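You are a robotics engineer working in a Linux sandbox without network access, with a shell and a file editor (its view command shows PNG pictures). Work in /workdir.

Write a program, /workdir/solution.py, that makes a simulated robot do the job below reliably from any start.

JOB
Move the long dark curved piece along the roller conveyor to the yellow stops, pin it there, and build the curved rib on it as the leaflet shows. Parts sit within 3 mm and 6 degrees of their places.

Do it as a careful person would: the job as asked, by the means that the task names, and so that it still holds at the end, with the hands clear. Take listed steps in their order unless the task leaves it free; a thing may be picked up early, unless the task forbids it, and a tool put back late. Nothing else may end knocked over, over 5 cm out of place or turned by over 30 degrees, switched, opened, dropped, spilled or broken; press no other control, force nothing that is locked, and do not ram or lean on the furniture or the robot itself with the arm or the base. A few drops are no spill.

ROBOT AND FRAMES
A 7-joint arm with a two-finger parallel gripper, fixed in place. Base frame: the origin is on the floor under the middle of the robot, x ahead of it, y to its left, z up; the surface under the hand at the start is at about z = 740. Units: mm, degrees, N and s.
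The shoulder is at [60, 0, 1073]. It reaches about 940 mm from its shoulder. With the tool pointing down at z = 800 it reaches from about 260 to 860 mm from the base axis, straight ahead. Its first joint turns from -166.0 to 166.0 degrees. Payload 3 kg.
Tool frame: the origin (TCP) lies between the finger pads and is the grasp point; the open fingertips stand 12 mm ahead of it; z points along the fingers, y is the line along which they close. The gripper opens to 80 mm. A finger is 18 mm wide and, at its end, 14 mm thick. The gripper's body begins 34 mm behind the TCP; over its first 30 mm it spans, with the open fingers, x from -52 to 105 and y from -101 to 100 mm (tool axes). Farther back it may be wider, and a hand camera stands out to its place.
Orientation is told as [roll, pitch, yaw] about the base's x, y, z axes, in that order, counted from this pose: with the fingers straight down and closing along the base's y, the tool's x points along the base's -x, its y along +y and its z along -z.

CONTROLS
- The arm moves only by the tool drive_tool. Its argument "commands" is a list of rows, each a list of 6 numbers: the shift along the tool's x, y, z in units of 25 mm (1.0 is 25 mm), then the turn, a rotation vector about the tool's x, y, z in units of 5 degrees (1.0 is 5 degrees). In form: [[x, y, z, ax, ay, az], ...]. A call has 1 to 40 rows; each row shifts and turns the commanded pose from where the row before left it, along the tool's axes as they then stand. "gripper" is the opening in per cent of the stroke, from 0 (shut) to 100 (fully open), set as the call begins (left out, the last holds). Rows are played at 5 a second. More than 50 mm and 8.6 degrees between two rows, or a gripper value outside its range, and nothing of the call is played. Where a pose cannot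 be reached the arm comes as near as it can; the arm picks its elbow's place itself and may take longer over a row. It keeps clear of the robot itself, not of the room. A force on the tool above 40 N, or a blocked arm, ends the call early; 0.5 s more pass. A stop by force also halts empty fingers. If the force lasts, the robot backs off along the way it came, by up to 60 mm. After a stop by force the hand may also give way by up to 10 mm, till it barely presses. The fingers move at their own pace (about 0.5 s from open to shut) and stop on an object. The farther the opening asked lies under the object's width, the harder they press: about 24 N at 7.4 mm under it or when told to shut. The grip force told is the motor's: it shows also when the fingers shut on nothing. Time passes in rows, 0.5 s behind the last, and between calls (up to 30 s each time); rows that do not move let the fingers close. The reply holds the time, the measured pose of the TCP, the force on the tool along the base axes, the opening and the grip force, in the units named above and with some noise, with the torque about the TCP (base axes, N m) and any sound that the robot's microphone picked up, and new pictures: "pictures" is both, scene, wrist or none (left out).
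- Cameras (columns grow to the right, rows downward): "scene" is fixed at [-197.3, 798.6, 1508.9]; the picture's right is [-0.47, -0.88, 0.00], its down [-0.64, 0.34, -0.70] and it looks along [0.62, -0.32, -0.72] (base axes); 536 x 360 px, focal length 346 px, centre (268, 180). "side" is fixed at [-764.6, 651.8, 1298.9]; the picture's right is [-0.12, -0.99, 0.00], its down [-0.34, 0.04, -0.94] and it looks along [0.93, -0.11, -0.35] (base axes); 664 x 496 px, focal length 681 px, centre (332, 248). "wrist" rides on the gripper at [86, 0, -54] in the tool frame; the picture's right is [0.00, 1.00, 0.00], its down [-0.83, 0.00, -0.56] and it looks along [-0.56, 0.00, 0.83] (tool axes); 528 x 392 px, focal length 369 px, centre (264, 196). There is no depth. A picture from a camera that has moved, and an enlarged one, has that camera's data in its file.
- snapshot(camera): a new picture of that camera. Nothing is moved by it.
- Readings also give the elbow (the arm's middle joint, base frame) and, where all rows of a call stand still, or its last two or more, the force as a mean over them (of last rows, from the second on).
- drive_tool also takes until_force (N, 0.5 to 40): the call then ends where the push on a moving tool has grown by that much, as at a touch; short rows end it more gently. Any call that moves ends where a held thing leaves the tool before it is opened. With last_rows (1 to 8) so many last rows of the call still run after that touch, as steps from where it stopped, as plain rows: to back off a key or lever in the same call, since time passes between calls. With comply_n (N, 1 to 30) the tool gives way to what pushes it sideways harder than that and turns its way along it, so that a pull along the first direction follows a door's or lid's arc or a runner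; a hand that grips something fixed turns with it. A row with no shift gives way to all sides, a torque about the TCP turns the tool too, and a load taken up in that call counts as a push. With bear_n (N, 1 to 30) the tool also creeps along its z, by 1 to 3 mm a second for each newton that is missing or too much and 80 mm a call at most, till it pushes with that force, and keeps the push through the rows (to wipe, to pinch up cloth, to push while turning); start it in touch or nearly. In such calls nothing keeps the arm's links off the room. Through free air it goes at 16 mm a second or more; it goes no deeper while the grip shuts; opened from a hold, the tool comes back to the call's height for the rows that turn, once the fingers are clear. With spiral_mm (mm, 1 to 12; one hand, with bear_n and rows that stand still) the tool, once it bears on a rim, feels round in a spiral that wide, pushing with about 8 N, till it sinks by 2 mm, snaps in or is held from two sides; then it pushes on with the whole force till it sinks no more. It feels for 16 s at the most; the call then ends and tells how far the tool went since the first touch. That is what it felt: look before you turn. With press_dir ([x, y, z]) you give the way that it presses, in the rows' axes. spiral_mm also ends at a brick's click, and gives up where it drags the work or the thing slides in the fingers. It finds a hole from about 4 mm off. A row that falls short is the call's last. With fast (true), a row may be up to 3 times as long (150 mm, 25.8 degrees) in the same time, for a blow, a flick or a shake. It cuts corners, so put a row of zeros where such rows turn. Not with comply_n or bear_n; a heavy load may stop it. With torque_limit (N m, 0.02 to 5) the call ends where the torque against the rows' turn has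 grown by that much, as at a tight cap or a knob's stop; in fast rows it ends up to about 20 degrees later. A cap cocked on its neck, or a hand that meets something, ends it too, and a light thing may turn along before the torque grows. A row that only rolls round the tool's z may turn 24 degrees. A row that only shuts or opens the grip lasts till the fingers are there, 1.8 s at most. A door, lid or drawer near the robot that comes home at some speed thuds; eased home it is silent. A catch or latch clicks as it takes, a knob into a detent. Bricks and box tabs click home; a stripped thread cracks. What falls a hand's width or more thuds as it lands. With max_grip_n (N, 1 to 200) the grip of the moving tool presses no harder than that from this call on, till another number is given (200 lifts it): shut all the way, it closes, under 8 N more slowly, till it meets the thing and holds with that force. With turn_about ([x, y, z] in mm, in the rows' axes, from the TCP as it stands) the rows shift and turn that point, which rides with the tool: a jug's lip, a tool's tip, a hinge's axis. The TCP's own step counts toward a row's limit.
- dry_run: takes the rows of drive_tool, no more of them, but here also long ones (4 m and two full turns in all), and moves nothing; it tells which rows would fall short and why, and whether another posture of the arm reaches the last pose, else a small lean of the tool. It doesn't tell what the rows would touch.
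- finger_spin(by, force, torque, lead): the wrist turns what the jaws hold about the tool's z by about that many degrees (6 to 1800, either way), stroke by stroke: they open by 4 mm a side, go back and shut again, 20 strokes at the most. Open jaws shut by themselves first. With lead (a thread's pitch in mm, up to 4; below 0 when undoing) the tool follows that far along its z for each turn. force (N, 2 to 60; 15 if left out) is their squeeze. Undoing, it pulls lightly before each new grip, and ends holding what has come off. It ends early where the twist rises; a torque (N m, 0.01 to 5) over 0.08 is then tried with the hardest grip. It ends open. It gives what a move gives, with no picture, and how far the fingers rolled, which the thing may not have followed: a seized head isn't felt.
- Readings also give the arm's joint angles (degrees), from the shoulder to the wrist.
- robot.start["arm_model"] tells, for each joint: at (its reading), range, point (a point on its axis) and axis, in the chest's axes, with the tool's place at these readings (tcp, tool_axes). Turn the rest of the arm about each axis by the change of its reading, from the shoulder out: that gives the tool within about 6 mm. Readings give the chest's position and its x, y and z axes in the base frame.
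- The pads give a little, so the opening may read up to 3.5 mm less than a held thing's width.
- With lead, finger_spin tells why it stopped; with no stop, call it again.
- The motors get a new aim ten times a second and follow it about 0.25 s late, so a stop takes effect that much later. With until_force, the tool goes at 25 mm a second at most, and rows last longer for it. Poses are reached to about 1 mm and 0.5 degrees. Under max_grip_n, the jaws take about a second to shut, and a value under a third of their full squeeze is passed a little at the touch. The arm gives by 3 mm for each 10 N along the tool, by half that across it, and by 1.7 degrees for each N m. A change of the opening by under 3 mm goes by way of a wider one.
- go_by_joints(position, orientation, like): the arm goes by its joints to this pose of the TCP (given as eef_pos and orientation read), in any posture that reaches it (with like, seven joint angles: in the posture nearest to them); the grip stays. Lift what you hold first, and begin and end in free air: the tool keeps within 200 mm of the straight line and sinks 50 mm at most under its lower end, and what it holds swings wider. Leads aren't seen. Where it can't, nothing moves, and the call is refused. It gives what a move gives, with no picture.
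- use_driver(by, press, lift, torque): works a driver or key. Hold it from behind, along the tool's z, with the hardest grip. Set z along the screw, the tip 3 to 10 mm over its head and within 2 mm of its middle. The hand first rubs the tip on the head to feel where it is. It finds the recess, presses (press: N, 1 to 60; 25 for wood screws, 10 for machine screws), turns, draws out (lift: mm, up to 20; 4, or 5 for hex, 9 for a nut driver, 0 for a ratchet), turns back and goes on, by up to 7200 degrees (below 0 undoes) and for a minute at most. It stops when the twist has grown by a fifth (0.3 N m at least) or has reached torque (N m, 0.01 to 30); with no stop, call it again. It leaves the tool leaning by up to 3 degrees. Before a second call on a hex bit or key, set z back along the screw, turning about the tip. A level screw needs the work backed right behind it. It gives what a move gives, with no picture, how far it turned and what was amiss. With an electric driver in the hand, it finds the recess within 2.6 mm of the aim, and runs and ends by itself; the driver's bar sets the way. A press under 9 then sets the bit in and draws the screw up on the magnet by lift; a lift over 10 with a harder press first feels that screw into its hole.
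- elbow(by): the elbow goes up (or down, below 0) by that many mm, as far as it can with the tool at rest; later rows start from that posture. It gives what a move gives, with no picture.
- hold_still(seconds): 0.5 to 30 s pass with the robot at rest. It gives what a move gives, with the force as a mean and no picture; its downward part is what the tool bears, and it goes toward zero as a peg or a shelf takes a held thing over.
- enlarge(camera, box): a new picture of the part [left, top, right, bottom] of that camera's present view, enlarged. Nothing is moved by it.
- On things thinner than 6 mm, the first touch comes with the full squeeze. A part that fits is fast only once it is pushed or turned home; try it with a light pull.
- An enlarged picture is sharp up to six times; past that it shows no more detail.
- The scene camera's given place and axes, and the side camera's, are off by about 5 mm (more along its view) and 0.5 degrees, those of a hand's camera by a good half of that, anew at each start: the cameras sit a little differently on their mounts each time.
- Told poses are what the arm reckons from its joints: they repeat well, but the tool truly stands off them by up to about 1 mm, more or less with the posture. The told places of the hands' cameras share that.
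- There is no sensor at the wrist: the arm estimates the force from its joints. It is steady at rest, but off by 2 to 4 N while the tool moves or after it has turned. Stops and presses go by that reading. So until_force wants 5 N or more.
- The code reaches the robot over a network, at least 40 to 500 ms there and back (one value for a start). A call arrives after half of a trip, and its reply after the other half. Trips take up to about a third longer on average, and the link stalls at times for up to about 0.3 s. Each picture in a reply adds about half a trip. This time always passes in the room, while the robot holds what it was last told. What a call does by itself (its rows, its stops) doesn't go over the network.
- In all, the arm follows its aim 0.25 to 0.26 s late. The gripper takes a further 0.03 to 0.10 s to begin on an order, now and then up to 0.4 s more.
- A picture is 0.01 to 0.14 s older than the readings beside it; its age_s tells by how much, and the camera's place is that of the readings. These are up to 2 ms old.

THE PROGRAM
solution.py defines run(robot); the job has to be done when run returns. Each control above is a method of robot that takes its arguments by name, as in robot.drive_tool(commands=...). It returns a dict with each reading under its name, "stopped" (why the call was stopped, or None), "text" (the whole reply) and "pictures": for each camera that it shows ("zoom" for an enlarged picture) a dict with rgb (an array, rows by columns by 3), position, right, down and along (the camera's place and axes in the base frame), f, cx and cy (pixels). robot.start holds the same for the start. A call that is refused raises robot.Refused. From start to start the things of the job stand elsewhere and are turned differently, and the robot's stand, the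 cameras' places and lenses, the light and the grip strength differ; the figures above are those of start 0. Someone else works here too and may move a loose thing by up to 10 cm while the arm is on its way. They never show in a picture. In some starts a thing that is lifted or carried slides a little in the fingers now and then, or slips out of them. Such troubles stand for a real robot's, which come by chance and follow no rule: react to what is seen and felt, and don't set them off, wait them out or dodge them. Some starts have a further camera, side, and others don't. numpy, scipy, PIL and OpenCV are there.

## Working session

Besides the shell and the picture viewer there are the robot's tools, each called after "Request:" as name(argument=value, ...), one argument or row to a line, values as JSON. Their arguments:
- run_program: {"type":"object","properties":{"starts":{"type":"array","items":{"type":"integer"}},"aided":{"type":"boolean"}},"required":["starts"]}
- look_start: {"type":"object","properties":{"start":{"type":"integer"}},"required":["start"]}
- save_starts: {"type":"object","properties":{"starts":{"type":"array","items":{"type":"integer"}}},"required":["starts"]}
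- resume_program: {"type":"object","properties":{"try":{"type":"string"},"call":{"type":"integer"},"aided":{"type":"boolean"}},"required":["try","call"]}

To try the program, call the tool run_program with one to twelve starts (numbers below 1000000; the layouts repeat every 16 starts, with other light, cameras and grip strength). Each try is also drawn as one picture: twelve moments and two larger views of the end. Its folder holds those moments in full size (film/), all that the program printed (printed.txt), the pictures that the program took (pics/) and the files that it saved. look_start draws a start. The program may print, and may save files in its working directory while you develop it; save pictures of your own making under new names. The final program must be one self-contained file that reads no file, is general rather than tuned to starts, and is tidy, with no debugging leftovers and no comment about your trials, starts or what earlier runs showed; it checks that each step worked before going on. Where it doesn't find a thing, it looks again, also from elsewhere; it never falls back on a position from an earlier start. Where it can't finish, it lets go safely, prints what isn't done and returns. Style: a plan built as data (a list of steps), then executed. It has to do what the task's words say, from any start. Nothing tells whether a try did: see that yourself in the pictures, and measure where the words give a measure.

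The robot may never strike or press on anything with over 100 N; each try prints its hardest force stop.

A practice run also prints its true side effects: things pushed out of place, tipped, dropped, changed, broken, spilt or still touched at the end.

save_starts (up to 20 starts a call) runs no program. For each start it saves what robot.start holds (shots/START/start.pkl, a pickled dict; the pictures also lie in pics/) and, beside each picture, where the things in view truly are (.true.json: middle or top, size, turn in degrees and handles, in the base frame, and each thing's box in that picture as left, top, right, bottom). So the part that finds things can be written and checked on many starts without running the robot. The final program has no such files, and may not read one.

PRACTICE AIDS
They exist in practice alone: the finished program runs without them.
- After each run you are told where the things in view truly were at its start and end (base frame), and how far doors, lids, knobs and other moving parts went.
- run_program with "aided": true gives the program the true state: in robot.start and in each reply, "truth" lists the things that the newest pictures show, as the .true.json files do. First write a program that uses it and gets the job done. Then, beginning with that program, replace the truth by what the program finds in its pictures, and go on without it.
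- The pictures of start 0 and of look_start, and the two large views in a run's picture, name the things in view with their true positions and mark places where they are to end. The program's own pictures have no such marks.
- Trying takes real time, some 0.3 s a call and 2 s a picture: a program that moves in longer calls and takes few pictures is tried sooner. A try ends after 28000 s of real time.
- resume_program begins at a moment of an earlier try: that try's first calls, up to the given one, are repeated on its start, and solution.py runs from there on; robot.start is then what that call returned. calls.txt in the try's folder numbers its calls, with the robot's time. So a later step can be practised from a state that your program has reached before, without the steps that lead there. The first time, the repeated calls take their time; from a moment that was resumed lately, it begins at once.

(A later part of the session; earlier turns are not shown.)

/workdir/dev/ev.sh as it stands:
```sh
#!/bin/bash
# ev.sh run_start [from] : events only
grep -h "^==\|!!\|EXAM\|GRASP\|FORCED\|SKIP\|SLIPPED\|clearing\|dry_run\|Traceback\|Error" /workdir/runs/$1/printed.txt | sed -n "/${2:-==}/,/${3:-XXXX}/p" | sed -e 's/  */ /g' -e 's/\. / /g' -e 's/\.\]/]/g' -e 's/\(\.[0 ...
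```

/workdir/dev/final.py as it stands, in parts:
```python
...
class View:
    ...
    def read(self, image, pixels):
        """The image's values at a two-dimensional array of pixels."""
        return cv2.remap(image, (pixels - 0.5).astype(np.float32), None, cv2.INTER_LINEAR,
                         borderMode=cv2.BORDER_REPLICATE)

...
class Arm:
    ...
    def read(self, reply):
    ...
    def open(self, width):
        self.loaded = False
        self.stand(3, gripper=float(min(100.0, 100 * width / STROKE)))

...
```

Request:
run_program(
  starts=[33,39,40,41,42,43],
)

```text
start 33: the program ran to its end; ended at 515 s after 275 calls; force stops 0; side effects: none; picture: runs/033_start33/film.png
truly, at the start (base frame, mm): long dark curved piece middle [398.0, 589.0, 792.0], turned -45.0 degrees; short curved strip middle [224.0, 459.0, 744.0], turned -50.0 degrees; web plate middle [404.0, 360.0, 771.0], turned 45.0 degrees; web plate middle [436.0, 327.0, 771.0], turned 45.0 degrees; web plate middle [469.0, 295.0, 771.0], turned 45.0 degrees; web plate middle [501.0, 262.0, 771.0], turned 45.0 degrees; fixing lug middle [561.0, 202.0, 764.0], turned 45.0 degrees; lifting eye middle [594.0, 170.0, 773.0], turned 45.0 degrees; fixing lug middle [626.0, 137.0, 764.0], turned 45.0 degrees; locating pin middle [617.0, 268.0, 768.0], turned -90.0 degrees; locating pin middle [675.0, 82.0, 767.0], turned 14.0 degrees
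truly, at the end (base frame, mm): long dark curved piece middle [711.0, 293.0, 792.0], turned -45.0 degrees; short curved strip middle [717.0, 300.0, 840.0], turned -45.0 degrees; web plate middle [782.0, 230.0, 816.0], turned 33.0 degrees; web plate middle [744.0, 281.0, 816.0], turned 41.0 degrees; web plate middle [699.0, 327.0, 816.0], turned -131.0 degrees; web plate middle [648.0, 365.0, 816.0], turned -123.0 degrees; fixing lug middle [765.0, 257.0, 857.0], turned 127.0 degrees; lifting eye middle [722.0, 306.0, 866.0], turned -45.0 degrees; fixing lug middle [674.0, 348.0, 857.0], turned -37.0 degrees; locating pin middle [811.0, 178.0, 800.0], turned -94.0 degrees; locating pin middle [595.0, 394.0, 800.0], turned 33.0 degrees; conveyor roller middle [555.0, 449.0, 776.0], turned to 1463.2 degrees (shut 0.0, open 360.0); conveyor roller middle [527.0, 477.0, 776.0], turned to 662.6 degrees (shut 0.0, open 360.0); curved rib leaflet middle [796.0, 599.0, 873.0], turned -46.0 degrees; conveyor roller middle [499.0, 506.0, 776.0], turned to 719.5 degrees (shut 0.0, open 360.0)
truly, parts that move: conveyor roller turns from 0 (shut) to 360 (open) degrees: 0 at the start, 0 to 1463.2 on the way, 1463.2 at the end; conveyor roller turns from 0 (shut) to 360 (open) degrees: 0 at the start, -0.2 to 662.6 on the way, 662.6 at the end; conveyor roller turns from 0 (shut) to 360 (open) degrees: 0 at the start, 0 to 719.5 on the way, 719.5 at the end; conveyor roller turns from 0 (shut) to 360 (open) degrees: -0 at the start, -0.1 to 797.1 on the way, 797.1 at the end; conveyor roller turns from 0 (shut) to 360 (open) degrees: -0 at the start, -0.5 to 810.3 on the way, 810.3 at the end; conveyor roller turns from 0 (shut) to 360 (open) degrees: 0 at the start, 0 to 0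 on the way, 0 at the end; conveyor roller turns from 0 (shut) to 360 (open) degrees: -0 at the start, -0 to -0 on the way, -0 at the end; conveyor roller turns from 0 (shut) to 360 (open) degrees: -0 at the start, -0 to 280.1 on the way, 280.1 at the end
t#134 EYE_SHAPE v[63, 64, 65] sup 0.86 at [-0.15 27.99 55.9  -0.09 -0.08  0.16] moved [-0.21  0.34  0.21 -0.12  0.01  0.46]
The rib is built.
.                                                                                                                                                                                                                                                                                                                                                                                                                                                                                                                                                                                                                                                                                                                                                                                                                                                                                                                                                                                                                                                                                                                                                                                                                                                                                                                                                                                                                                                                                                                                                                                                                                                                                                                                                                                                                                                                                                                                                                                                                                                                                 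                                                                                                                                                                                                                                                                                                           .
SLIPS [] TROUBLES [] LEFT [] cpu 48 calls 226 views 66

start 39: the program ran to its end; ended at 832 s after 515 calls; force stops 0; side effects: none; picture: runs/033_start39/film.png
truly, at the start (base frame, mm): long dark curved piece middle [257.0, 730.0, 792.0], turned -45.0 degrees; short curved strip middle [94.0, 604.0, 753.0], turned -37.0 degrees; web plate middle [262.0, 501.0, 771.0], turned 45.0 degrees; web plate middle [295.0, 469.0, 771.0], turned 45.0 degrees; web plate middle [327.0, 436.0, 771.0], turned 45.0 degrees; web plate middle [360.0, 404.0, 771.0], turned 45.0 degrees; fixing lug middle [420.0, 344.0, 764.0], turned 45.0 degrees; lifting eye middle [453.0, 311.0, 773.0], turned 45.0 degrees; fixing lug middle [485.0, 279.0, 764.0], turned 45.0 degrees; locating pin middle [668.0, 164.0, 764.0], turned 81.0 degrees; locating pin middle [409.0, 275.0, 764.0], turned 149.0 degrees
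truly, at the end (base frame, mm): long dark curved piece middle [569.0, 435.0, 792.0], turned -45.0 degrees; short curved strip middle [575.0, 441.0, 840.0], turned -45.0 degrees; web plate middle [557.0, 468.0, 816.0], turned -131.0 degrees; web plate middle [602.0, 423.0, 816.0], turned 41.0 degrees; web plate middle [505.0, 506.0, 816.0], turned 57.0 degrees; web plate middle [640.0, 372.0, 816.0], turned 33.0 degrees; fixing lug middle [532.0, 488.0, 857.0], turned 144.0 degrees; lifting eye middle [581.0, 446.0, 866.0], turned 135.0 degrees; fixing lug middle [623.0, 398.0, 857.0], turned 127.0 degrees; locating pin middle [670.0, 319.0, 800.0], turned 91.0 degrees; locating pin middle [453.0, 535.0, 800.0], turned 162.0 degrees; conveyor roller middle [414.0, 590.0, 776.0], turned to 1018.9 degrees (shut 0.0, open 360.0); conveyor roller middle [385.0, 619.0, 776.0], turned to 338.3 degrees (shut 0.0, open 360.0); conveyor roller middle [357.0, 647.0, 776.0], turned to 443.7 degrees (shut 0.0, open 360.0)
truly, parts that move: conveyor roller turns from 0 (shut) to 360 (open) degrees: 0 at the start, 0 to 1018.9 on the way, 1018.9 at the end; conveyor roller turns from 0 (shut) to 360 (open) degrees: 0 at the start, 0 to 338.3 on the way, 338.3 at the end; conveyor roller turns from 0 (shut) to 360 (open) degrees: 0 at the start, 0 to 443.7 on the way, 443.7 at the end; conveyor roller turns from 0 (shut) to 360 (open) degrees: 0 at the start, 0 to 1018.9 on the way, 1018.9 at the end; conveyor roller turns from 0 (shut) to 360 (open) degrees: -0 at the start, -0 to 481.3 on the way, 481.3 at the end; conveyor roller turns from 0 (shut) to 360 (open) degrees: -0 at the start, -0 to 539.9 on the way, 539.9 at the end; conveyor roller turns from 0 (shut) to 360 (open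) degrees: -0 at the start, -0 to 0.1 on the way, 0.1 at the end; conveyor roller turns from 0 (shut) to 360 (open) degrees: -0 at the start, -0 to 0.7 on the way, 0.7 at the end
5 -0.14  0.32] moved [ 0.34  0.16 -0.07  0.08 -0.27  0.25]
The rib is built.
.                                                                                                                                                                                                                                                                                                                                                                                                                                                                                                                                                                                                                                                                                                                                                                                                                                                                                                                                                                                                                                                                                                                                                                                                                                                                                                                                                                                                                                                                                                                                                                                                                                                                                                                                                                                                                                                                                                                                                                                                                                                                                                                                                                                                                               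                                                                                                                                                             .
SLIPS ['web 1', 'web 1'] TROUBLES ['web 3: the web plate is not where it should be'] LEFT [] cpu 81 calls 389 views 113

start 40: the program ran to its end; ended at 492 s after 262 calls; force stops 0; side effects: none; picture: runs/033_start40/film.png
truly, at the start (base frame, mm): long dark curved piece middle [327.0, 801.0, 792.0], turned -45.0 degrees; short curved strip middle [178.0, 665.0, 753.0], turned -55.0 degrees; web plate middle [333.0, 572.0, 771.0], turned 45.0 degrees; web plate middle [366.0, 540.0, 771.0], turned 45.0 degrees; web plate middle [398.0, 507.0, 771.0], turned 45.0 degrees; web plate middle [431.0, 474.0, 771.0], turned 45.0 degrees; fixing lug middle [491.0, 414.0, 764.0], turned 45.0 degrees; lifting eye middle [523.0, 382.0, 773.0], turned 45.0 degrees; fixing lug middle [556.0, 349.0, 764.0], turned 45.0 degrees; locating pin middle [498.0, 295.0, 764.0], turned 90.0 degrees; locating pin middle [617.0, 186.0, 764.0], turned 93.0 degrees
truly, at the end (base frame, mm): long dark curved piece middle [640.0, 505.0, 792.0], turned -45.0 degrees; short curved strip middle [647.0, 511.0, 840.0], turned -45.0 degrees; web plate middle [712.0, 441.0, 816.0], turned 33.0 degrees; web plate middle [673.0, 493.0, 816.0], turned 41.0 degrees; web plate middle [628.0, 538.0, 816.0], turned 49.0 degrees; web plate middle [577.0, 576.0, 816.0], turned 57.0 degrees; fixing lug middle [604.0, 558.0, 857.0], turned 143.0 degrees; lifting eye middle [652.0, 516.0, 866.0], turned 135.0 degrees; fixing lug middle [694.0, 468.0, 857.0], turned 127.0 degrees; locating pin middle [524.0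, 606.0, 800.0], turned 107.0 degrees; locating pin middle [740.0, 390.0, 800.0], turned 103.0 degrees; conveyor roller middle [484.0, 661.0, 776.0], turned to 1237.8 degrees (shut 0.0, open 360.0); conveyor roller middle [456.0, 689.0, 776.0], turned to 430.0 degrees (shut 0.0, open 360.0); curved rib leaflet middle [716.0, 791.0, 873.0], turned -46.0 degrees; conveyor roller middle [428.0, 718.0, 776.0], turned to 487.0 degrees (shut 0.0, open 360.0)
truly, parts that move: conveyor roller turns from 0 (shut) to 360 (open) degrees: 0 at the start, 0 to 0 on the way, 0 at the end; conveyor roller turns from 0 (shut) to 360 (open) degrees: 0 at the start, 0 to 1237.8 on the way, 1237.8 at the end; conveyor roller turns from 0 (shut) to 360 (open) degrees: 0 at the start, 0 to 430 on the way, 430 at the end; conveyor roller turns from 0 (shut) to 360 (open) degrees: 0 at the start, 0 to 487 on the way, 487 at the end; conveyor roller turns from 0 (shut) to 360 (open) degrees: -0 at the start, -0 to 571.6 on the way, 571.6 at the end; conveyor roller turns from 0 (shut) to 360 (open) degrees: -0 at the start, -0 to 658.2 on the way, 658.2 at the end; conveyor roller turns from 0 (shut) to 360 (open) degrees: -0 at the start, -0 to -0 on the way, -0 at the end; conveyor roller turns from 0 (shut) to 360 (open) degrees: -0 at the start, -0 to 41.4 on the way, 41.4 at the end
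t#131 EYE_SHAPE v[59, 60, 61] sup 0.94 at [ 1.11 27.41 55.96  0.22 -0.11  0.12] moved [ 0.53  0.3  -0.29  0.08 -0.23 -0.07]
The rib is built.
.                                                                                                                                                                                                                                                                                                                                                                                                                                                                                                                                                                                                                                                                                                                                                                                                                                                                                                                                                                                                                                                                                                                                                                                                                                                                                                                                                                                                                                                                                                                                                                                                                                                                                                                                                                                                                                                                                                                                                                                                                                                                                                                                                                                                                                                                                                                                                 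                                           .
SLIPS [] TROUBLES [] LEFT [] cpu 42 calls 217 views 62

start 41: the program ran to its end; ended at 860 s after 558 calls; force stops 0; side effects: none; picture: runs/033_start41/film.png
truly, at the start (base frame, mm): long dark curved piece middle [433.0, 695.0, 792.0], turned -45.0 degrees; short curved strip middle [311.0, 634.0, 756.0], turned -39.0 degrees; web plate middle [439.0, 466.0, 771.0], turned 45.0 degrees; web plate middle [472.0, 433.0, 771.0], turned 45.0 degrees; web plate middle [504.0, 401.0, 771.0], turned 45.0 degrees; web plate middle [537.0, 368.0, 771.0], turned 45.0 degrees; fixing lug middle [597.0, 308.0, 764.0], turned 45.0 degrees; lifting eye middle [629.0, 276.0, 773.0], turned 45.0 degrees; fixing lug middle [662.0, 243.0, 764.0], turned 45.0 degrees; locating pin middle [586.0, 447.0, 768.0], turned -127.0 degrees; locating pin middle [701.0, 92.0, 764.0], turned -97.0 degrees
truly, at the end (base frame, mm): long dark curved piece middle [746.0, 400.0, 792.0], turned -45.0 degrees; short curved strip middle [752.0, 406.0, 840.0], turned -45.0 degrees; web plate middle [683.0, 472.0, 816.0], turned -123.0 degrees; web plate middle [734.0, 433.0, 816.0], turned 49.0 degrees; web plate middle [779.0, 388.0, 816.0], turned 41.0 degrees; web plate middle [817.0, 336.0, 816.0], turned 33.0 degrees; fixing lug middle [799.0, 363.0, 857.0], turned -54.0 degrees; lifting eye middle [758.0, 412.0, 866.0], turned 135.0 degrees; fixing lug middle [710.0, 454.0, 857.0], turned 143.0 degrees; locating pin middle [846.0, 284.0, 800.0], turned -127.0 degrees; locating pin middle [630.0, 500.0, 800.0], turned 29.0 degrees; conveyor roller middle [591.0, 555.0, 776.0], turned to 1515.4 degrees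 (shut 0.0, open 360.0); conveyor roller middle [562.0, 583.0, 776.0], turned to 740.6 degrees (shut 0.0, open 360.0); conveyor roller middle [534.0, 612.0, 776.0], turned to 744.9 degrees (shut 0.0, open 360.0); curved rib leaflet middle [853.0, 709.0, 873.0], turned -46.0 degrees
truly, parts that move: conveyor roller turns from 0 (shut) to 360 (open) degrees: 0 at the start, 0 to 1515.4 on the way, 1515.4 at the end; conveyor roller turns from 0 (shut) to 360 (open) degrees: 0 at the start, -1 to 740.6 on the way, 740.6 at the end; conveyor roller turns from 0 (shut) to 360 (open) degrees: 0 at the start, -0.8 to 744.9 on the way, 744.9 at the end; conveyor roller turns from 0 (shut) to 360 (open) degrees: -0 at the start, -0.4 to 764 on the way, 764 at the end; conveyor roller turns from 0 (shut) to 360 (open) degrees: -0 at the start, -0.8 to 792.5 on the way, 792.5 at the end; conveyor roller turns from 0 (shut) to 360 (open) degrees: 0 at the start, 0 to 1515.4 on the way, 1515.4 at the end; conveyor roller turns from 0 (shut) to 360 (open) degrees: -0 at the start, -0 to 291.9 on the way, 291.9 at the end; conveyor roller turns from 0 (shut) to 360 (open) degrees: -0 at the start, -0 to 126.9 on the way, 126.9 at the end
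 0.49] moved [ 0.45  0.32 -0.33  0.3  -0.57  0.59]
The rib is built.
.                                                                                                                                                                                                                                                                                                                                                                                                                                                                                                                                                                                                                                                                                                                                                                                                                                                                                                                                                                                                                                                                                                                                                                                                                                                                                                                                                                                                                                                                                                                                                                                                                                                                                                                                                                                                                                                                                                                                                                                                                                                                                                                                                                                                                                                                                                                                                                                            .
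SLIPS ['pin 1', 'lug 2'] TROUBLES ['pin 1: the locating pin cannot be seated as it is held'] LEFT [] cpu 88 calls 376 views 112

start 42: the program ran to its end; ended at 585 s after 270 calls; force stops 0; side effects: none; picture: runs/033_start42/film.png
truly, at the start (base frame, mm): long dark curved piece middle [363.0, 766.0, 792.0], turned -45.0 degrees; short curved strip middle [206.0, 706.0, 756.0], turned -54.0 degrees; web plate middle [369.0, 537.0, 771.0], turned 45.0 degrees; web plate middle [401.0, 504.0, 771.0], turned 45.0 degrees; web plate middle [434.0, 472.0, 771.0], turned 45.0 degrees; web plate middle [466.0, 439.0, 771.0], turned 45.0 degrees; fixing lug middle [526.0, 379.0, 764.0], turned 45.0 degrees; lifting eye middle [559.0, 346.0, 773.0], turned 45.0 degrees; fixing lug middle [591.0, 314.0, 764.0], turned 45.0 degrees; locating pin middle [515.0, 297.0, 764.0], turned -111.0 degrees; locating pin middle [696.0, 155.0, 764.0], turned -85.0 degrees
truly, at the end (base frame, mm): long dark curved piece middle [676.0, 470.0, 792.0], turned -45.0 degrees; short curved strip middle [682.0, 476.0, 840.0], turned -45.0 degrees; web plate middle [747.0, 406.0, 816.0], turned 33.0 degrees; web plate middle [709.0, 457.0, 816.0], turned 41.0 degrees; web plate middle [664.0, 502.0, 816.0], turned 49.0 degrees; web plate middle [613.0, 541.0, 816.0], turned 57.0 degrees; fixing lug middle [640.0, 523.0, 857.0], turned 143.0 degrees; lifting eye middle [688.0, 481.0, 866.0], turned 134.0 degrees; fixing lug middle [729.0, 432.0, 857.0], turned 126.0 degrees; locating pin middle [560.0, 571.0, 800.0], turned -96.0 degrees; locating pin middle [776.0, 354.0, 800.0], turned -77.0 degrees; conveyor roller middle [520.0, 626.0, 776.0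], turned to 1352.7 degrees (shut 0.0, open 360.0); conveyor roller middle [492.0, 654.0, 776.0], turned to 520.7 degrees (shut 0.0, open 360.0); curved rib leaflet middle [780.0, 754.0, 873.0], turned -45.0 degrees; conveyor roller middle [463.0, 682.0, 776.0], turned to 588.8 degrees (shut 0.0, open 360.0)
truly, parts that move: conveyor roller turns from 0 (shut) to 360 (open) degrees: 0 at the start, 0 to 1352.7 on the way, 1352.7 at the end; conveyor roller turns from 0 (shut) to 360 (open) degrees: 0 at the start, 0 to 520.7 on the way, 520.7 at the end; conveyor roller turns from 0 (shut) to 360 (open) degrees: 0 at the start, 0 to 588.8 on the way, 588.8 at the end; conveyor roller turns from 0 (shut) to 360 (open) degrees: 0 at the start, 0 to 0 on the way, 0 at the end; conveyor roller turns from 0 (shut) to 360 (open) degrees: -0 at the start, -0 to 625.3 on the way, 625.3 at the end; conveyor roller turns from 0 (shut) to 360 (open) degrees: -0 at the start, -0.3 to 526.5 on the way, 526.5 at the end; conveyor roller turns from 0 (shut) to 360 (open) degrees: -0 at the start, -0 to 27 on the way, 27 at the end; conveyor roller turns from 0 (shut) to 360 (open) degrees: -0 at the start, -0 to 90.3 on the way, 90.3 at the end
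t#128 EYE_SHAPE v[61, 62, 63] sup 0.93 at [ 1.63 27.45 55.92  0.21 -0.11 -0.63] moved [ 0.43  0.12 -0.21  0.07 -0.23 -0.17]
The rib is built.
.                                                                                                                                                                                                                                                                                                                                                                                                                                                                                                                                                                                                                                                                                                                                                                                                                                                                                                                                                                                                                                                                                                                                                                                                                                                                                                                                                                                                                                                                                                                                                                                                                                                                                                                                                                                                                                                                                                                                                                                                                                                                                                                                                                                                                                                                                                                                                 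                                           .
SLIPS [] TROUBLES [] LEFT [] cpu 47 calls 220 views 64

start 43: the program ran to its end; ended at 703 s after 320 calls; force stops 0; side effects: none; picture: runs/033_start43/film.png
truly, at the start (base frame, mm): long dark curved piece middle [292.0, 695.0, 792.0], turned -45.0 degrees; short curved strip middle [139.0, 552.0, 751.0], turned -57.0 degrees; web plate middle [298.0, 466.0, 771.0], turned 45.0 degrees; web plate middle [330.0, 433.0, 771.0], turned 45.0 degrees; web plate middle [363.0, 401.0, 771.0], turned 45.0 degrees; web plate middle [395.0, 368.0, 771.0], turned 45.0 degrees; fixing lug middle [455.0, 308.0, 764.0], turned 45.0 degrees; lifting eye middle [488.0, 276.0, 773.0], turned 45.0 degrees; fixing lug middle [520.0, 243.0, 764.0], turned 45.0 degrees; locating pin middle [400.0, 297.0, 764.0], turned -136.0 degrees; locating pin middle [589.0, 241.0, 764.0], turned 177.0 degrees; conveyor roller middle [449.0, 555.0, 776.0], turned to 0.0 degrees (shut 0.0, open 360.0); conveyor roller middle [421.0, 583.0, 776.0], turned to 0.0 degrees (shut 0.0, open 360.0); conveyor roller middle [392.0, 612.0, 776.0], turned to 0.0 degrees (shut 0.0, open 360.0); conveyor roller middle [364.0, 640.0, 776.0], turned to -0.0 degrees (shut 0.0, open 360.0)
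truly, at the end (base frame, mm): long dark curved piece middle [605.0, 400.0, 792.0], turned -45.0 degrees; short curved strip middle [611.0, 407.0, 840.0], turned -45.0 degrees; web plate middle [676.0, 337.0, 816.0], turned 33.0 degrees; web plate middle [638.0, 388.0, 816.0], turned 41.0 degrees; web plate middle [593.0, 433.0, 816.0], turned 49.0 degrees; web plate middle [542.0, 472.0, 816.0], turned 57.0 degrees; fixing lug middle [568.0, 454.0, 857.0], turned 143.0 degrees; lifting eye middle [616.0, 412.0, 866.0], turned 135.0 degrees; fixing lug middle [659.0, 364.0, 857.0], turned 127.0 degrees; locating pin middle [489.0, 500.0, 800.0], turned -109.0 degrees; locating pin middle [705.0, 284.0, 800.0], turned 177.0 degrees; conveyor roller middle [449.0, 555.0, 776.0], turned to 1440.0 degrees (shut 0.0, open 360.0); conveyor roller middle [421.0, 583.0, 776.0], turned to 854.1 degrees (shut 0.0, open 360.0); conveyor roller middle [392.0, 612.0, 776.0], turned to 846.1 degrees (shut 0.0, open 360.0)
truly, parts that move: conveyor roller turns from 0 (shut) to 360 (open) degrees: 0 at the start, 0 to 1440 on the way, 1440 at the end; conveyor roller turns from 0 (shut) to 360 (open) degrees: 0 at the start, -0.6 to 854.1 on the way, 854.1 at the end; conveyor roller turns from 0 (shut) to 360 (open) degrees: 0 at the start, 0 to 846.1 on the way, 846.1 at the end; conveyor roller turns from 0 (shut) to 360 (open) degrees: -0 at the start, -0.9 to 859.4 on the way, 859.4 at the end; conveyor roller turns from 0 (shut) to 360 (open) degrees: 0 at the start, 0 to 1440 on the way, 1440 at the end; conveyor roller turns from 0 (shut) to 360 (open) degrees: -0 at the start, -1.7 to 832.6 on the way, 832.6 at the end; conveyor roller turns from 0 (shut) to 360 (open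) degrees: -0 at the start, -0 to 298 on the way, 298 at the end; conveyor roller turns from 0 (shut) to 360 (open) degrees: -0 at the start, -0 to 124.7 on the way, 124.7 at the end
YE_SHAPE v[76, 77, 78] sup 0.92 at [-0.49 28.68 55.8   0.2  -0.12  0.21] moved [ 0.15  0.4  -0.03  0.06 -0.22  0.27]
The rib is built.
.                                                                                                                                                                                                                                                                                                                                                                                                                                                                                                                                                                                                                                                                                                                                                                                                                                                                                                                                                                                                                                                                                                                                                                                                                                                                                                                                                                                                                                                                                                                                                                                                                                                                                                                                                                                                                                                                                                                                                                                                                                                                                                                                                                 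                                                                                                                                                                                                                           .
SLIPS ['web 4'] TROUBLES [] LEFT [] cpu 57 calls 263 views 79
```

```bash
cd /workdir/dev; ./ev.sh 033_start39 "== web 1" "== check the pins"; echo; ./ev.sh 033_start41 "== find the parts" "== web 1"; echo; ./ev.sh 033_start41 "== lug 2" "== check the rib"
```

```text
== web 1 (call 118, cpu 29)
 GRASP web plate at [-264.3 -159.5 -37.3 -0 0 90 ] grip [ 0 0 24 0 -0 90] w 34.0 cost 0.0 play 14.0 feel False
 c100 t219 [-161.0 -109.4 72.2] SLIPPED stopped in row 10: t
!! trouble: the part has slipped out of the hand
== web 1 (call 131, cpu 29)
 EXAM#4 web plate guess [-164 -208 -56] -> [-186 -212 -45 -73 63 -63] tilt 90 sup 0.8 views 3 None
 EXAM#5 web plate guess [-200 -168 -45] -> [-217 -159 -36 13 13 89] tilt 16 sup 0.8 views 3 None
 GRASP web plate at [-172.3 -159.5 -37.3 -0 0 90 ] grip [ 0 0 24 0 -0 90] w 34.0 cost 0.0 play 14.0 feel False
 c136 t296 [ 45.3 -16.6 71.4] SLIPPED stopped in row 16: t
!! trouble: the part has slipped out of the hand
== web 1 (call 177, cpu 41)
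 EXAM#6 web plate guess [ -44 -104 -56] -> [ -19 -115 -44 -83 -28 25] tilt 86 sup 0.9 views 3 None
 GRASP web plate at [-126.3 -159.5 -37.3 -0 0 90 ] grip [ 0 0 24 0 -0 90] w 34.0 cost 0.0 play 14.0 feel False
== web 2 (call 218, cpu 50)
 GRASP web plate at [-217.2 -159.0 -36.2 12.7 12.5 89.3] grip [ 0 0 24 -14.1 14.1 89.1] w 34.0 cost 1.8 play 14.0 feel False
== web 3 (call 234, cpu 51)
      2  dry_run: short
 GRASP web plate at [-185.8 -212.1 -45 64.9 75.6 75.6] grip [ -4.1 9.5 20.3 -89.9 4.8 4.8] w 54.4 cost 10.6 play 14.0 feel True
 EXAM#7 web plate guess [ 270 -206 -45] -> [ 270 -205 -45 90 0 0] tilt 90 sup 0.9 views 1 None
 GRASP web plate at [ 270.1 -205.4 -45.3 89.8 0.1 0.0] grip [ 0 12.7 29.0 -31.3 31.3 85.9] w 34.0 cost 4.0 play 14.0 feel True
!! trouble: the web plate is not where it should be
== web 3 (call 285, cpu 58)
 EXAM#8 web plate guess [ 164 -208 -56] -> [ 176 -230 -45 2 127 127] tilt 90 sup 0.8 views 3 None
 GRASP web plate at [ 176.1 -230.2 -45 1.5 126.5 126.5] grip [ -0 12.7 10.9 -104.0 -104.0 -37.8] w 34.0 cost 4.0 play 14.0 feel True
== web 4 (call 334, cpu 66)
     14  dry_run: short
 GRASP web plate at [ -19.3 -114.6 -43.8 -82.8 -27.6 24.8] grip [ 0.4 -9.5 20.3 67.3 -64.3 67.3] w 35.3 cost 9.5 play 14.0 feel True
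 EXAM#9 web plate guess [ 47 -246 -45] -> [ 47 -247 -45 -90 2 -3] tilt 90 sup 0.9 views 1 None
 dry_run: short
 GRASP web plate at [ 47.1 -247.3 -45 3.6 125.6 125.6 ] grip [ -0 13.0 12.4 -100.1 -100.1 -42.5] w 34.0 cost 4.6 play 14.0 feel True
== check the pins and webs (call 425, cpu 73)

== find the parts (call 21, cpu 1)
 EXAM#0 short curved strip guess [-475 -122 -37] -> [-474 -123 -36 -0 -0 6] tilt 0 sup 0.8 views 1 None
 EXAM#1 locating pin guess [-148 -68 -26] -> [-147 -69 -24 -1 1 44] tilt 1 sup 0.8 views 1 None
 EXAM#2 locating pin guess [ 186 -239 -27] -> [ 185 -238 -28 0 0 38] tilt 0 sup 0.8 views 3 None
 EXAM#3 long curved piece guess [-430 15 1] -> [-430 15 1 -0 -0 -0] tilt 0 sup 0.9 views 1 None
== long piece onto the plate (call 57, cpu 25)
 GRASP long curved piece at [-430.0 14.7 0 -0 0 -0.0] grip [ 99.1 -11.0 14 0 -0 167.2] w 34.0 cost 2.5 play 14.0 feel False
== long piece to the stops (call 72, cpu 25)
 GRASP long curved piece at [-44.2 0.0 0.2 -0 0 0.2] grip [ -59.8 -3.9 14 -0 -0 -172.3] w 34.0 cost 1.5 play 14.0 feel False
== pin 1 (call 88, cpu 26)
 GRASP locating pin at [ 185.4 -238.4 -28 -0 0 38.1 ] grip [ 0 0 19 5.2 -19.5 29.6] w 19.0 cost 3.0 play 14.0 feel False
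 c72 t168 [ 184.0 -238.0 23.9 ] SLIPPED stopped in row 3: th
!! trouble: the part has slipped out of the hand
== pin 1 (call 99, cpu 29)
 EXAM#4 locating pin guess [ 240 -204 -38] -> [ 235 -213 -38 -89 24 -28] tilt 91 sup 0.7 views 3 None
 GRASP locating pin at [-147.2 -69.5 -25 -0 0 43.9] grip [ -4.4 -4.4 17.0 15.6 -37.8 43.1] w 19.0 cost 4.0 play 7.0 feel True
!! trouble: the locating pin cannot be seated as it is held
      4  dry_run: short
== pin 1 (call 164, cpu 37)
 EXAM#5 locating pin guess [-336 -228 -38] -> [-322 -226 -38 -105 -40 103] tilt 92 sup 0.8 views 3 None
 GRASP locating pin at [-321.6 -226.9 -38.5 69.6 -68.7 -68.7] grip [ 0 6.3 17.0 -31.3 -31.3 -85.9] w 19.0 cost 4.0 play 14.0 feel True
== pin 2 (call 203, cpu 44)
 GRASP locating pin at [ 235.0 -213.4 -38.5 32.4 108.3 108.3] grip [ 6.9 3.0 8.2 -89.6 -9.1 -9.1] w 42.7 cost 5.2 play 14.0 feel False
 EXAM#6 locating pin guess [ 264 -220 -38] -> [ 265 -207 -38 91 9 1] tilt 91 sup 0.8 views 3 None
 GRASP locating pin at [ 263.5 -206.5 -38.5 89.9 5.0 5.0] grip [ 0 6.3 17.0 -31.3 31.3 85.9] w 19.0 cost 4.0 play 14.0 feel True
== web 1 (call 282, cpu 58)

== lug 2 (call 415, cpu 72)
 GRASP fixing lug at [ 50.7 -159.5 -37.3 0 -0 90 ] grip [ 0 0 21 0 12 0] w 6.0 cost 2.2 play 14.0 feel False
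 c290 t685 [ 20.9 -114.3 50.9 ] SLIPPED stopped in row 8: th
!! trouble: the part has slipped out of the hand
== lug 2 (call 427, cpu 72)
 EXAM#7 fixing lug guess [ 12 -216 -50] -> [ 32 -224 -45 -79 -53 54] tilt 90 sup 0.8 views 3 None
 GRASP fixing lug at [ 32.0 -223.6 -45 57.8 -84.7 -84.7 ] grip [ 3.2 9.5 12.5 -6.8 -124.0 -124.0] w 40.1 cost 8.3 play 14.0 feel True
 EXAM#8 fixing lug guess [-241 -225 -45] -> [-241 -227 -44 69 -70 -69] tilt 90 sup 0.8 views 1 None
 GRASP fixing lug at [-240.7 -226.5 -44.2 68.9 -70.2 -68.9] grip [ 0 12.7 17.0 -31.3 -31.3 -85.9] w 34.0 cost 4.0 play 14.0 feel True
== lifting eye (call 531, cpu 85)
 GRASP lifting eye at [ 4.7 -159.5 -37.3 0 -0 90 ] grip [ 0 0 24 0 12 0] w 6.0 cost 1.2 play 14.0 feel False
== check the rib (call 548, cpu 87)
```

```bash
cd /workdir/dev; mkdir -p old4; cp p*.py old4/; awk 'length>120 {print FILENAME":"FNR": "length": "$0}' p[1-5]_*.py; python3 -m pyflakes final.py 2>&1 | head; python3 - <<'E'
import ast,re,collections
s=open('/workdir/dev/final.py').read(); t=ast.parse(s)
names=set()
for n in ast.walk(t):
    if isinstance(n,(ast.FunctionDef,ast.ClassDef)): names.add(n.name)
    if isinstance(n,ast.Name) and isinstance(n.ctx,ast.Store): names.add(n.id)
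    if isinstance(n,ast.Attribute) and isinstance(n.ctx,ast.Store): names.add(n.attr)
loads=collections.Counter([n.id for n in ast.walk(t) if isinstance(n,ast.Name) and isinstance(n.ctx,ast.Load)]+[n.attr for n in ast.walk(t) if isinstance(n,ast.Attribute) and isinstance(n.ctx,ast.Load)])
print('unused',[n for n in names if not loads[n]])
for f in ast.walk(t):
    if isinstance(f,ast.FunctionDef):
        L={n.id for n in ast.walk(f) if isinstance(n,ast.Name) and isinstance(n.ctx,ast.Load)}
        S={n.id for n in ast.walk(f) if isinstance(n,ast.Name) and isinstance(n.ctx,ast.Store)}|{a.arg for a in f.args.args}
        u=S-L-{'_','self'}
        if u: print(f.name,u)
print('no doc',[f.name for f in ast.walk(t) if isinstance(f,(ast.FunctionDef,ast.ClassDef)) and not ast.get_docstring(f)])
E
sed -n '/== web 3 (call 234/,/== web 3 (call 285/p' /workdir/runs/033_start39/printed.txt | tail -12 | cut -c1-200
```

```text
p2_drawing.py:60: 121: PIN_SHAPE = [Prism(circle(9.45), 0, 27.3), Prism(circle(4.9), -14, 0, edges="s"), Prism(circle(2.5), -20, -14, edges="")]
p3_vision.py:68: 121:         """The view with only the edges that an earlier one from the same place lacks, away from the explained points."""
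p3_vision.py:69: 123:         there = earlier.project(self.on_level(np.dstack(np.meshgrid(*map(np.arange, self.size))) + 0.5, TABLE_HEIGHT + 20))
p3_vision.py:280: 126:     seen = [view.on_level(blob_centres(masks[colour]), TABLE_HEIGHT - TABLE + point[2])[:, :2] for colour, point in LANDMARKS]
p5_job.py:53: 144:     `overview` holds the first pictures of the whole bench. `done` gives, for the name of each finished step, the part that it has put in place.
p5_job.py:65: 121:         return [(FURNITURE, self.station)] + [(part.kind.shape, part.pose) for part in self.parts if part not in without]
p5_job.py:184: 123:         elsewhere = (view for angles in ((0, -10), (80, 0), (-80, 0)) for view in self.look_at(sought.middle, 340, angles))
p5_job.py:195: 122:         return any(np.linalg.norm(part.middle - apply(pose, kind.centre)) < 6 for part in self.parts if part.kind is kind)
p5_job.py:403: 121:         """The outlook for laying a part on a clear piece of the table, turned so that it can be gripped for its work."""
p5_job.py:504: 122:         clear = min(ground.gap(sweep, hand_points(width)).min(), ground.gap(tools[-1], hand_points(width + RELEASE_PLAY)))
p5_job.py:516: 122:         worker.measure(piece, [worker.arm.look()] + worker.look_at(piece.middle, 300, (0, 25)), (4, 4, 0.3, 0, 0, 2), 5.0)
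p5_job.py:617: 122:     *[Step(f"web {n}", fit, WEB, on_arc(length, THICK) @ turn(z=90), BASE) for n, length in enumerate(WEB_ARCS[::-1], 1)],
python3.13: No module named pyflakes
unused ['_', 'run', '__init__']
blob_centres {'count'}
find_station {'step'}
find_parts {'step'}
inspect {'step'}
no doc ['shift', 'twist', 'untwist', 'inverse', 'apply', 'unit', 'heading', 'angle_between', 'levelled', 'raised', 'rectangle', 'arc', 'circle', 'finger_poses', 'band', 'resting', 'plate_core', 'band_core', 'lying', 'in_rack', 'widened', 'hidden_from', 'edge_normals', 'blob_centres', 'find_parts', '__init__', 'holds', 'hides', 'skin', '__init__', 'hides', 'skin', '__init__', 'cells', 'skin', 'fine_skin', 'centre', 'all_grips', '__init__', 'project', 'shows', 'edge_distances', 'off_axis', 'arrange', 'stop_misses', 'arrange', '__init__', 'read', 'rows', 'raise_elbow', 'stand', 'open', 'look', 'middle', 'sits_at', 'times_tried', '__init__', 'ground', 'look_from', 'knows', 'best_fit', 'outlook', 'outlook', 'seated_tool', 'residuals', 'outlook']
  c212 t460 [ 248.79 -254.45   64.03] lean 5.0 yaw -0.1 st 399 w 80.2 f [-1.7  1.4  0.8]  
   fit#130 WEB_SHAPE v[68, 70] sup 0.93 at [ 270.19 -205.47  -45.32   89.88    0.11    0.02] moved [0.57 0.26 0.01 0.02 0.2  0.01]
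   EXAM#7 web plate guess [ 270. -206.  -45.] -> [ 270. -205.  -45.   90.    0.    0.] tilt 90 sup 0.93 views 1 None
   GRASP web plate at [ 270.19 -205.47  -45.32   89.88    0.11    0.02] grip [  0.    12.79  29.02 -31.3   31.3   85.99] w 34.0 cost 4.0 play 14.0 feel True
  c213 t462 [ 248.79 -254.45   64.03] lean 5.0 yaw -0.1 st 399 w 47.9 f [-1.7  1.4  0.8]  
  c214 t464 [ 270.37 -234.45   18.53] lean 49.7 yaw 37.7 st 377 w 47.9 f [-5.6  1.   1.7]  
  c215 t465 [ 270.58 -234.38   18.63] lean 49.7 yaw 37.6 st 377 w 47.9 f [-5.7  0.9  1.4]  
   fit#131 WEB_SHAPE v[71] sup 0.00 at [ 270.19 -205.47  -45.32   89.88    0.11    0.02] moved [ 0. -0.  0.  0.  0.  0.]
!! trouble: the web plate is not where it should be
web 3: the web plate is not where it should be
  c216 t467 [ 270.44 -234.38   48.63] lean 49.7 yaw 37.6 st 367 w 47.9 f [-4.5  1.9  0.5]  
== web 3 (call 285, cpu 58)
```

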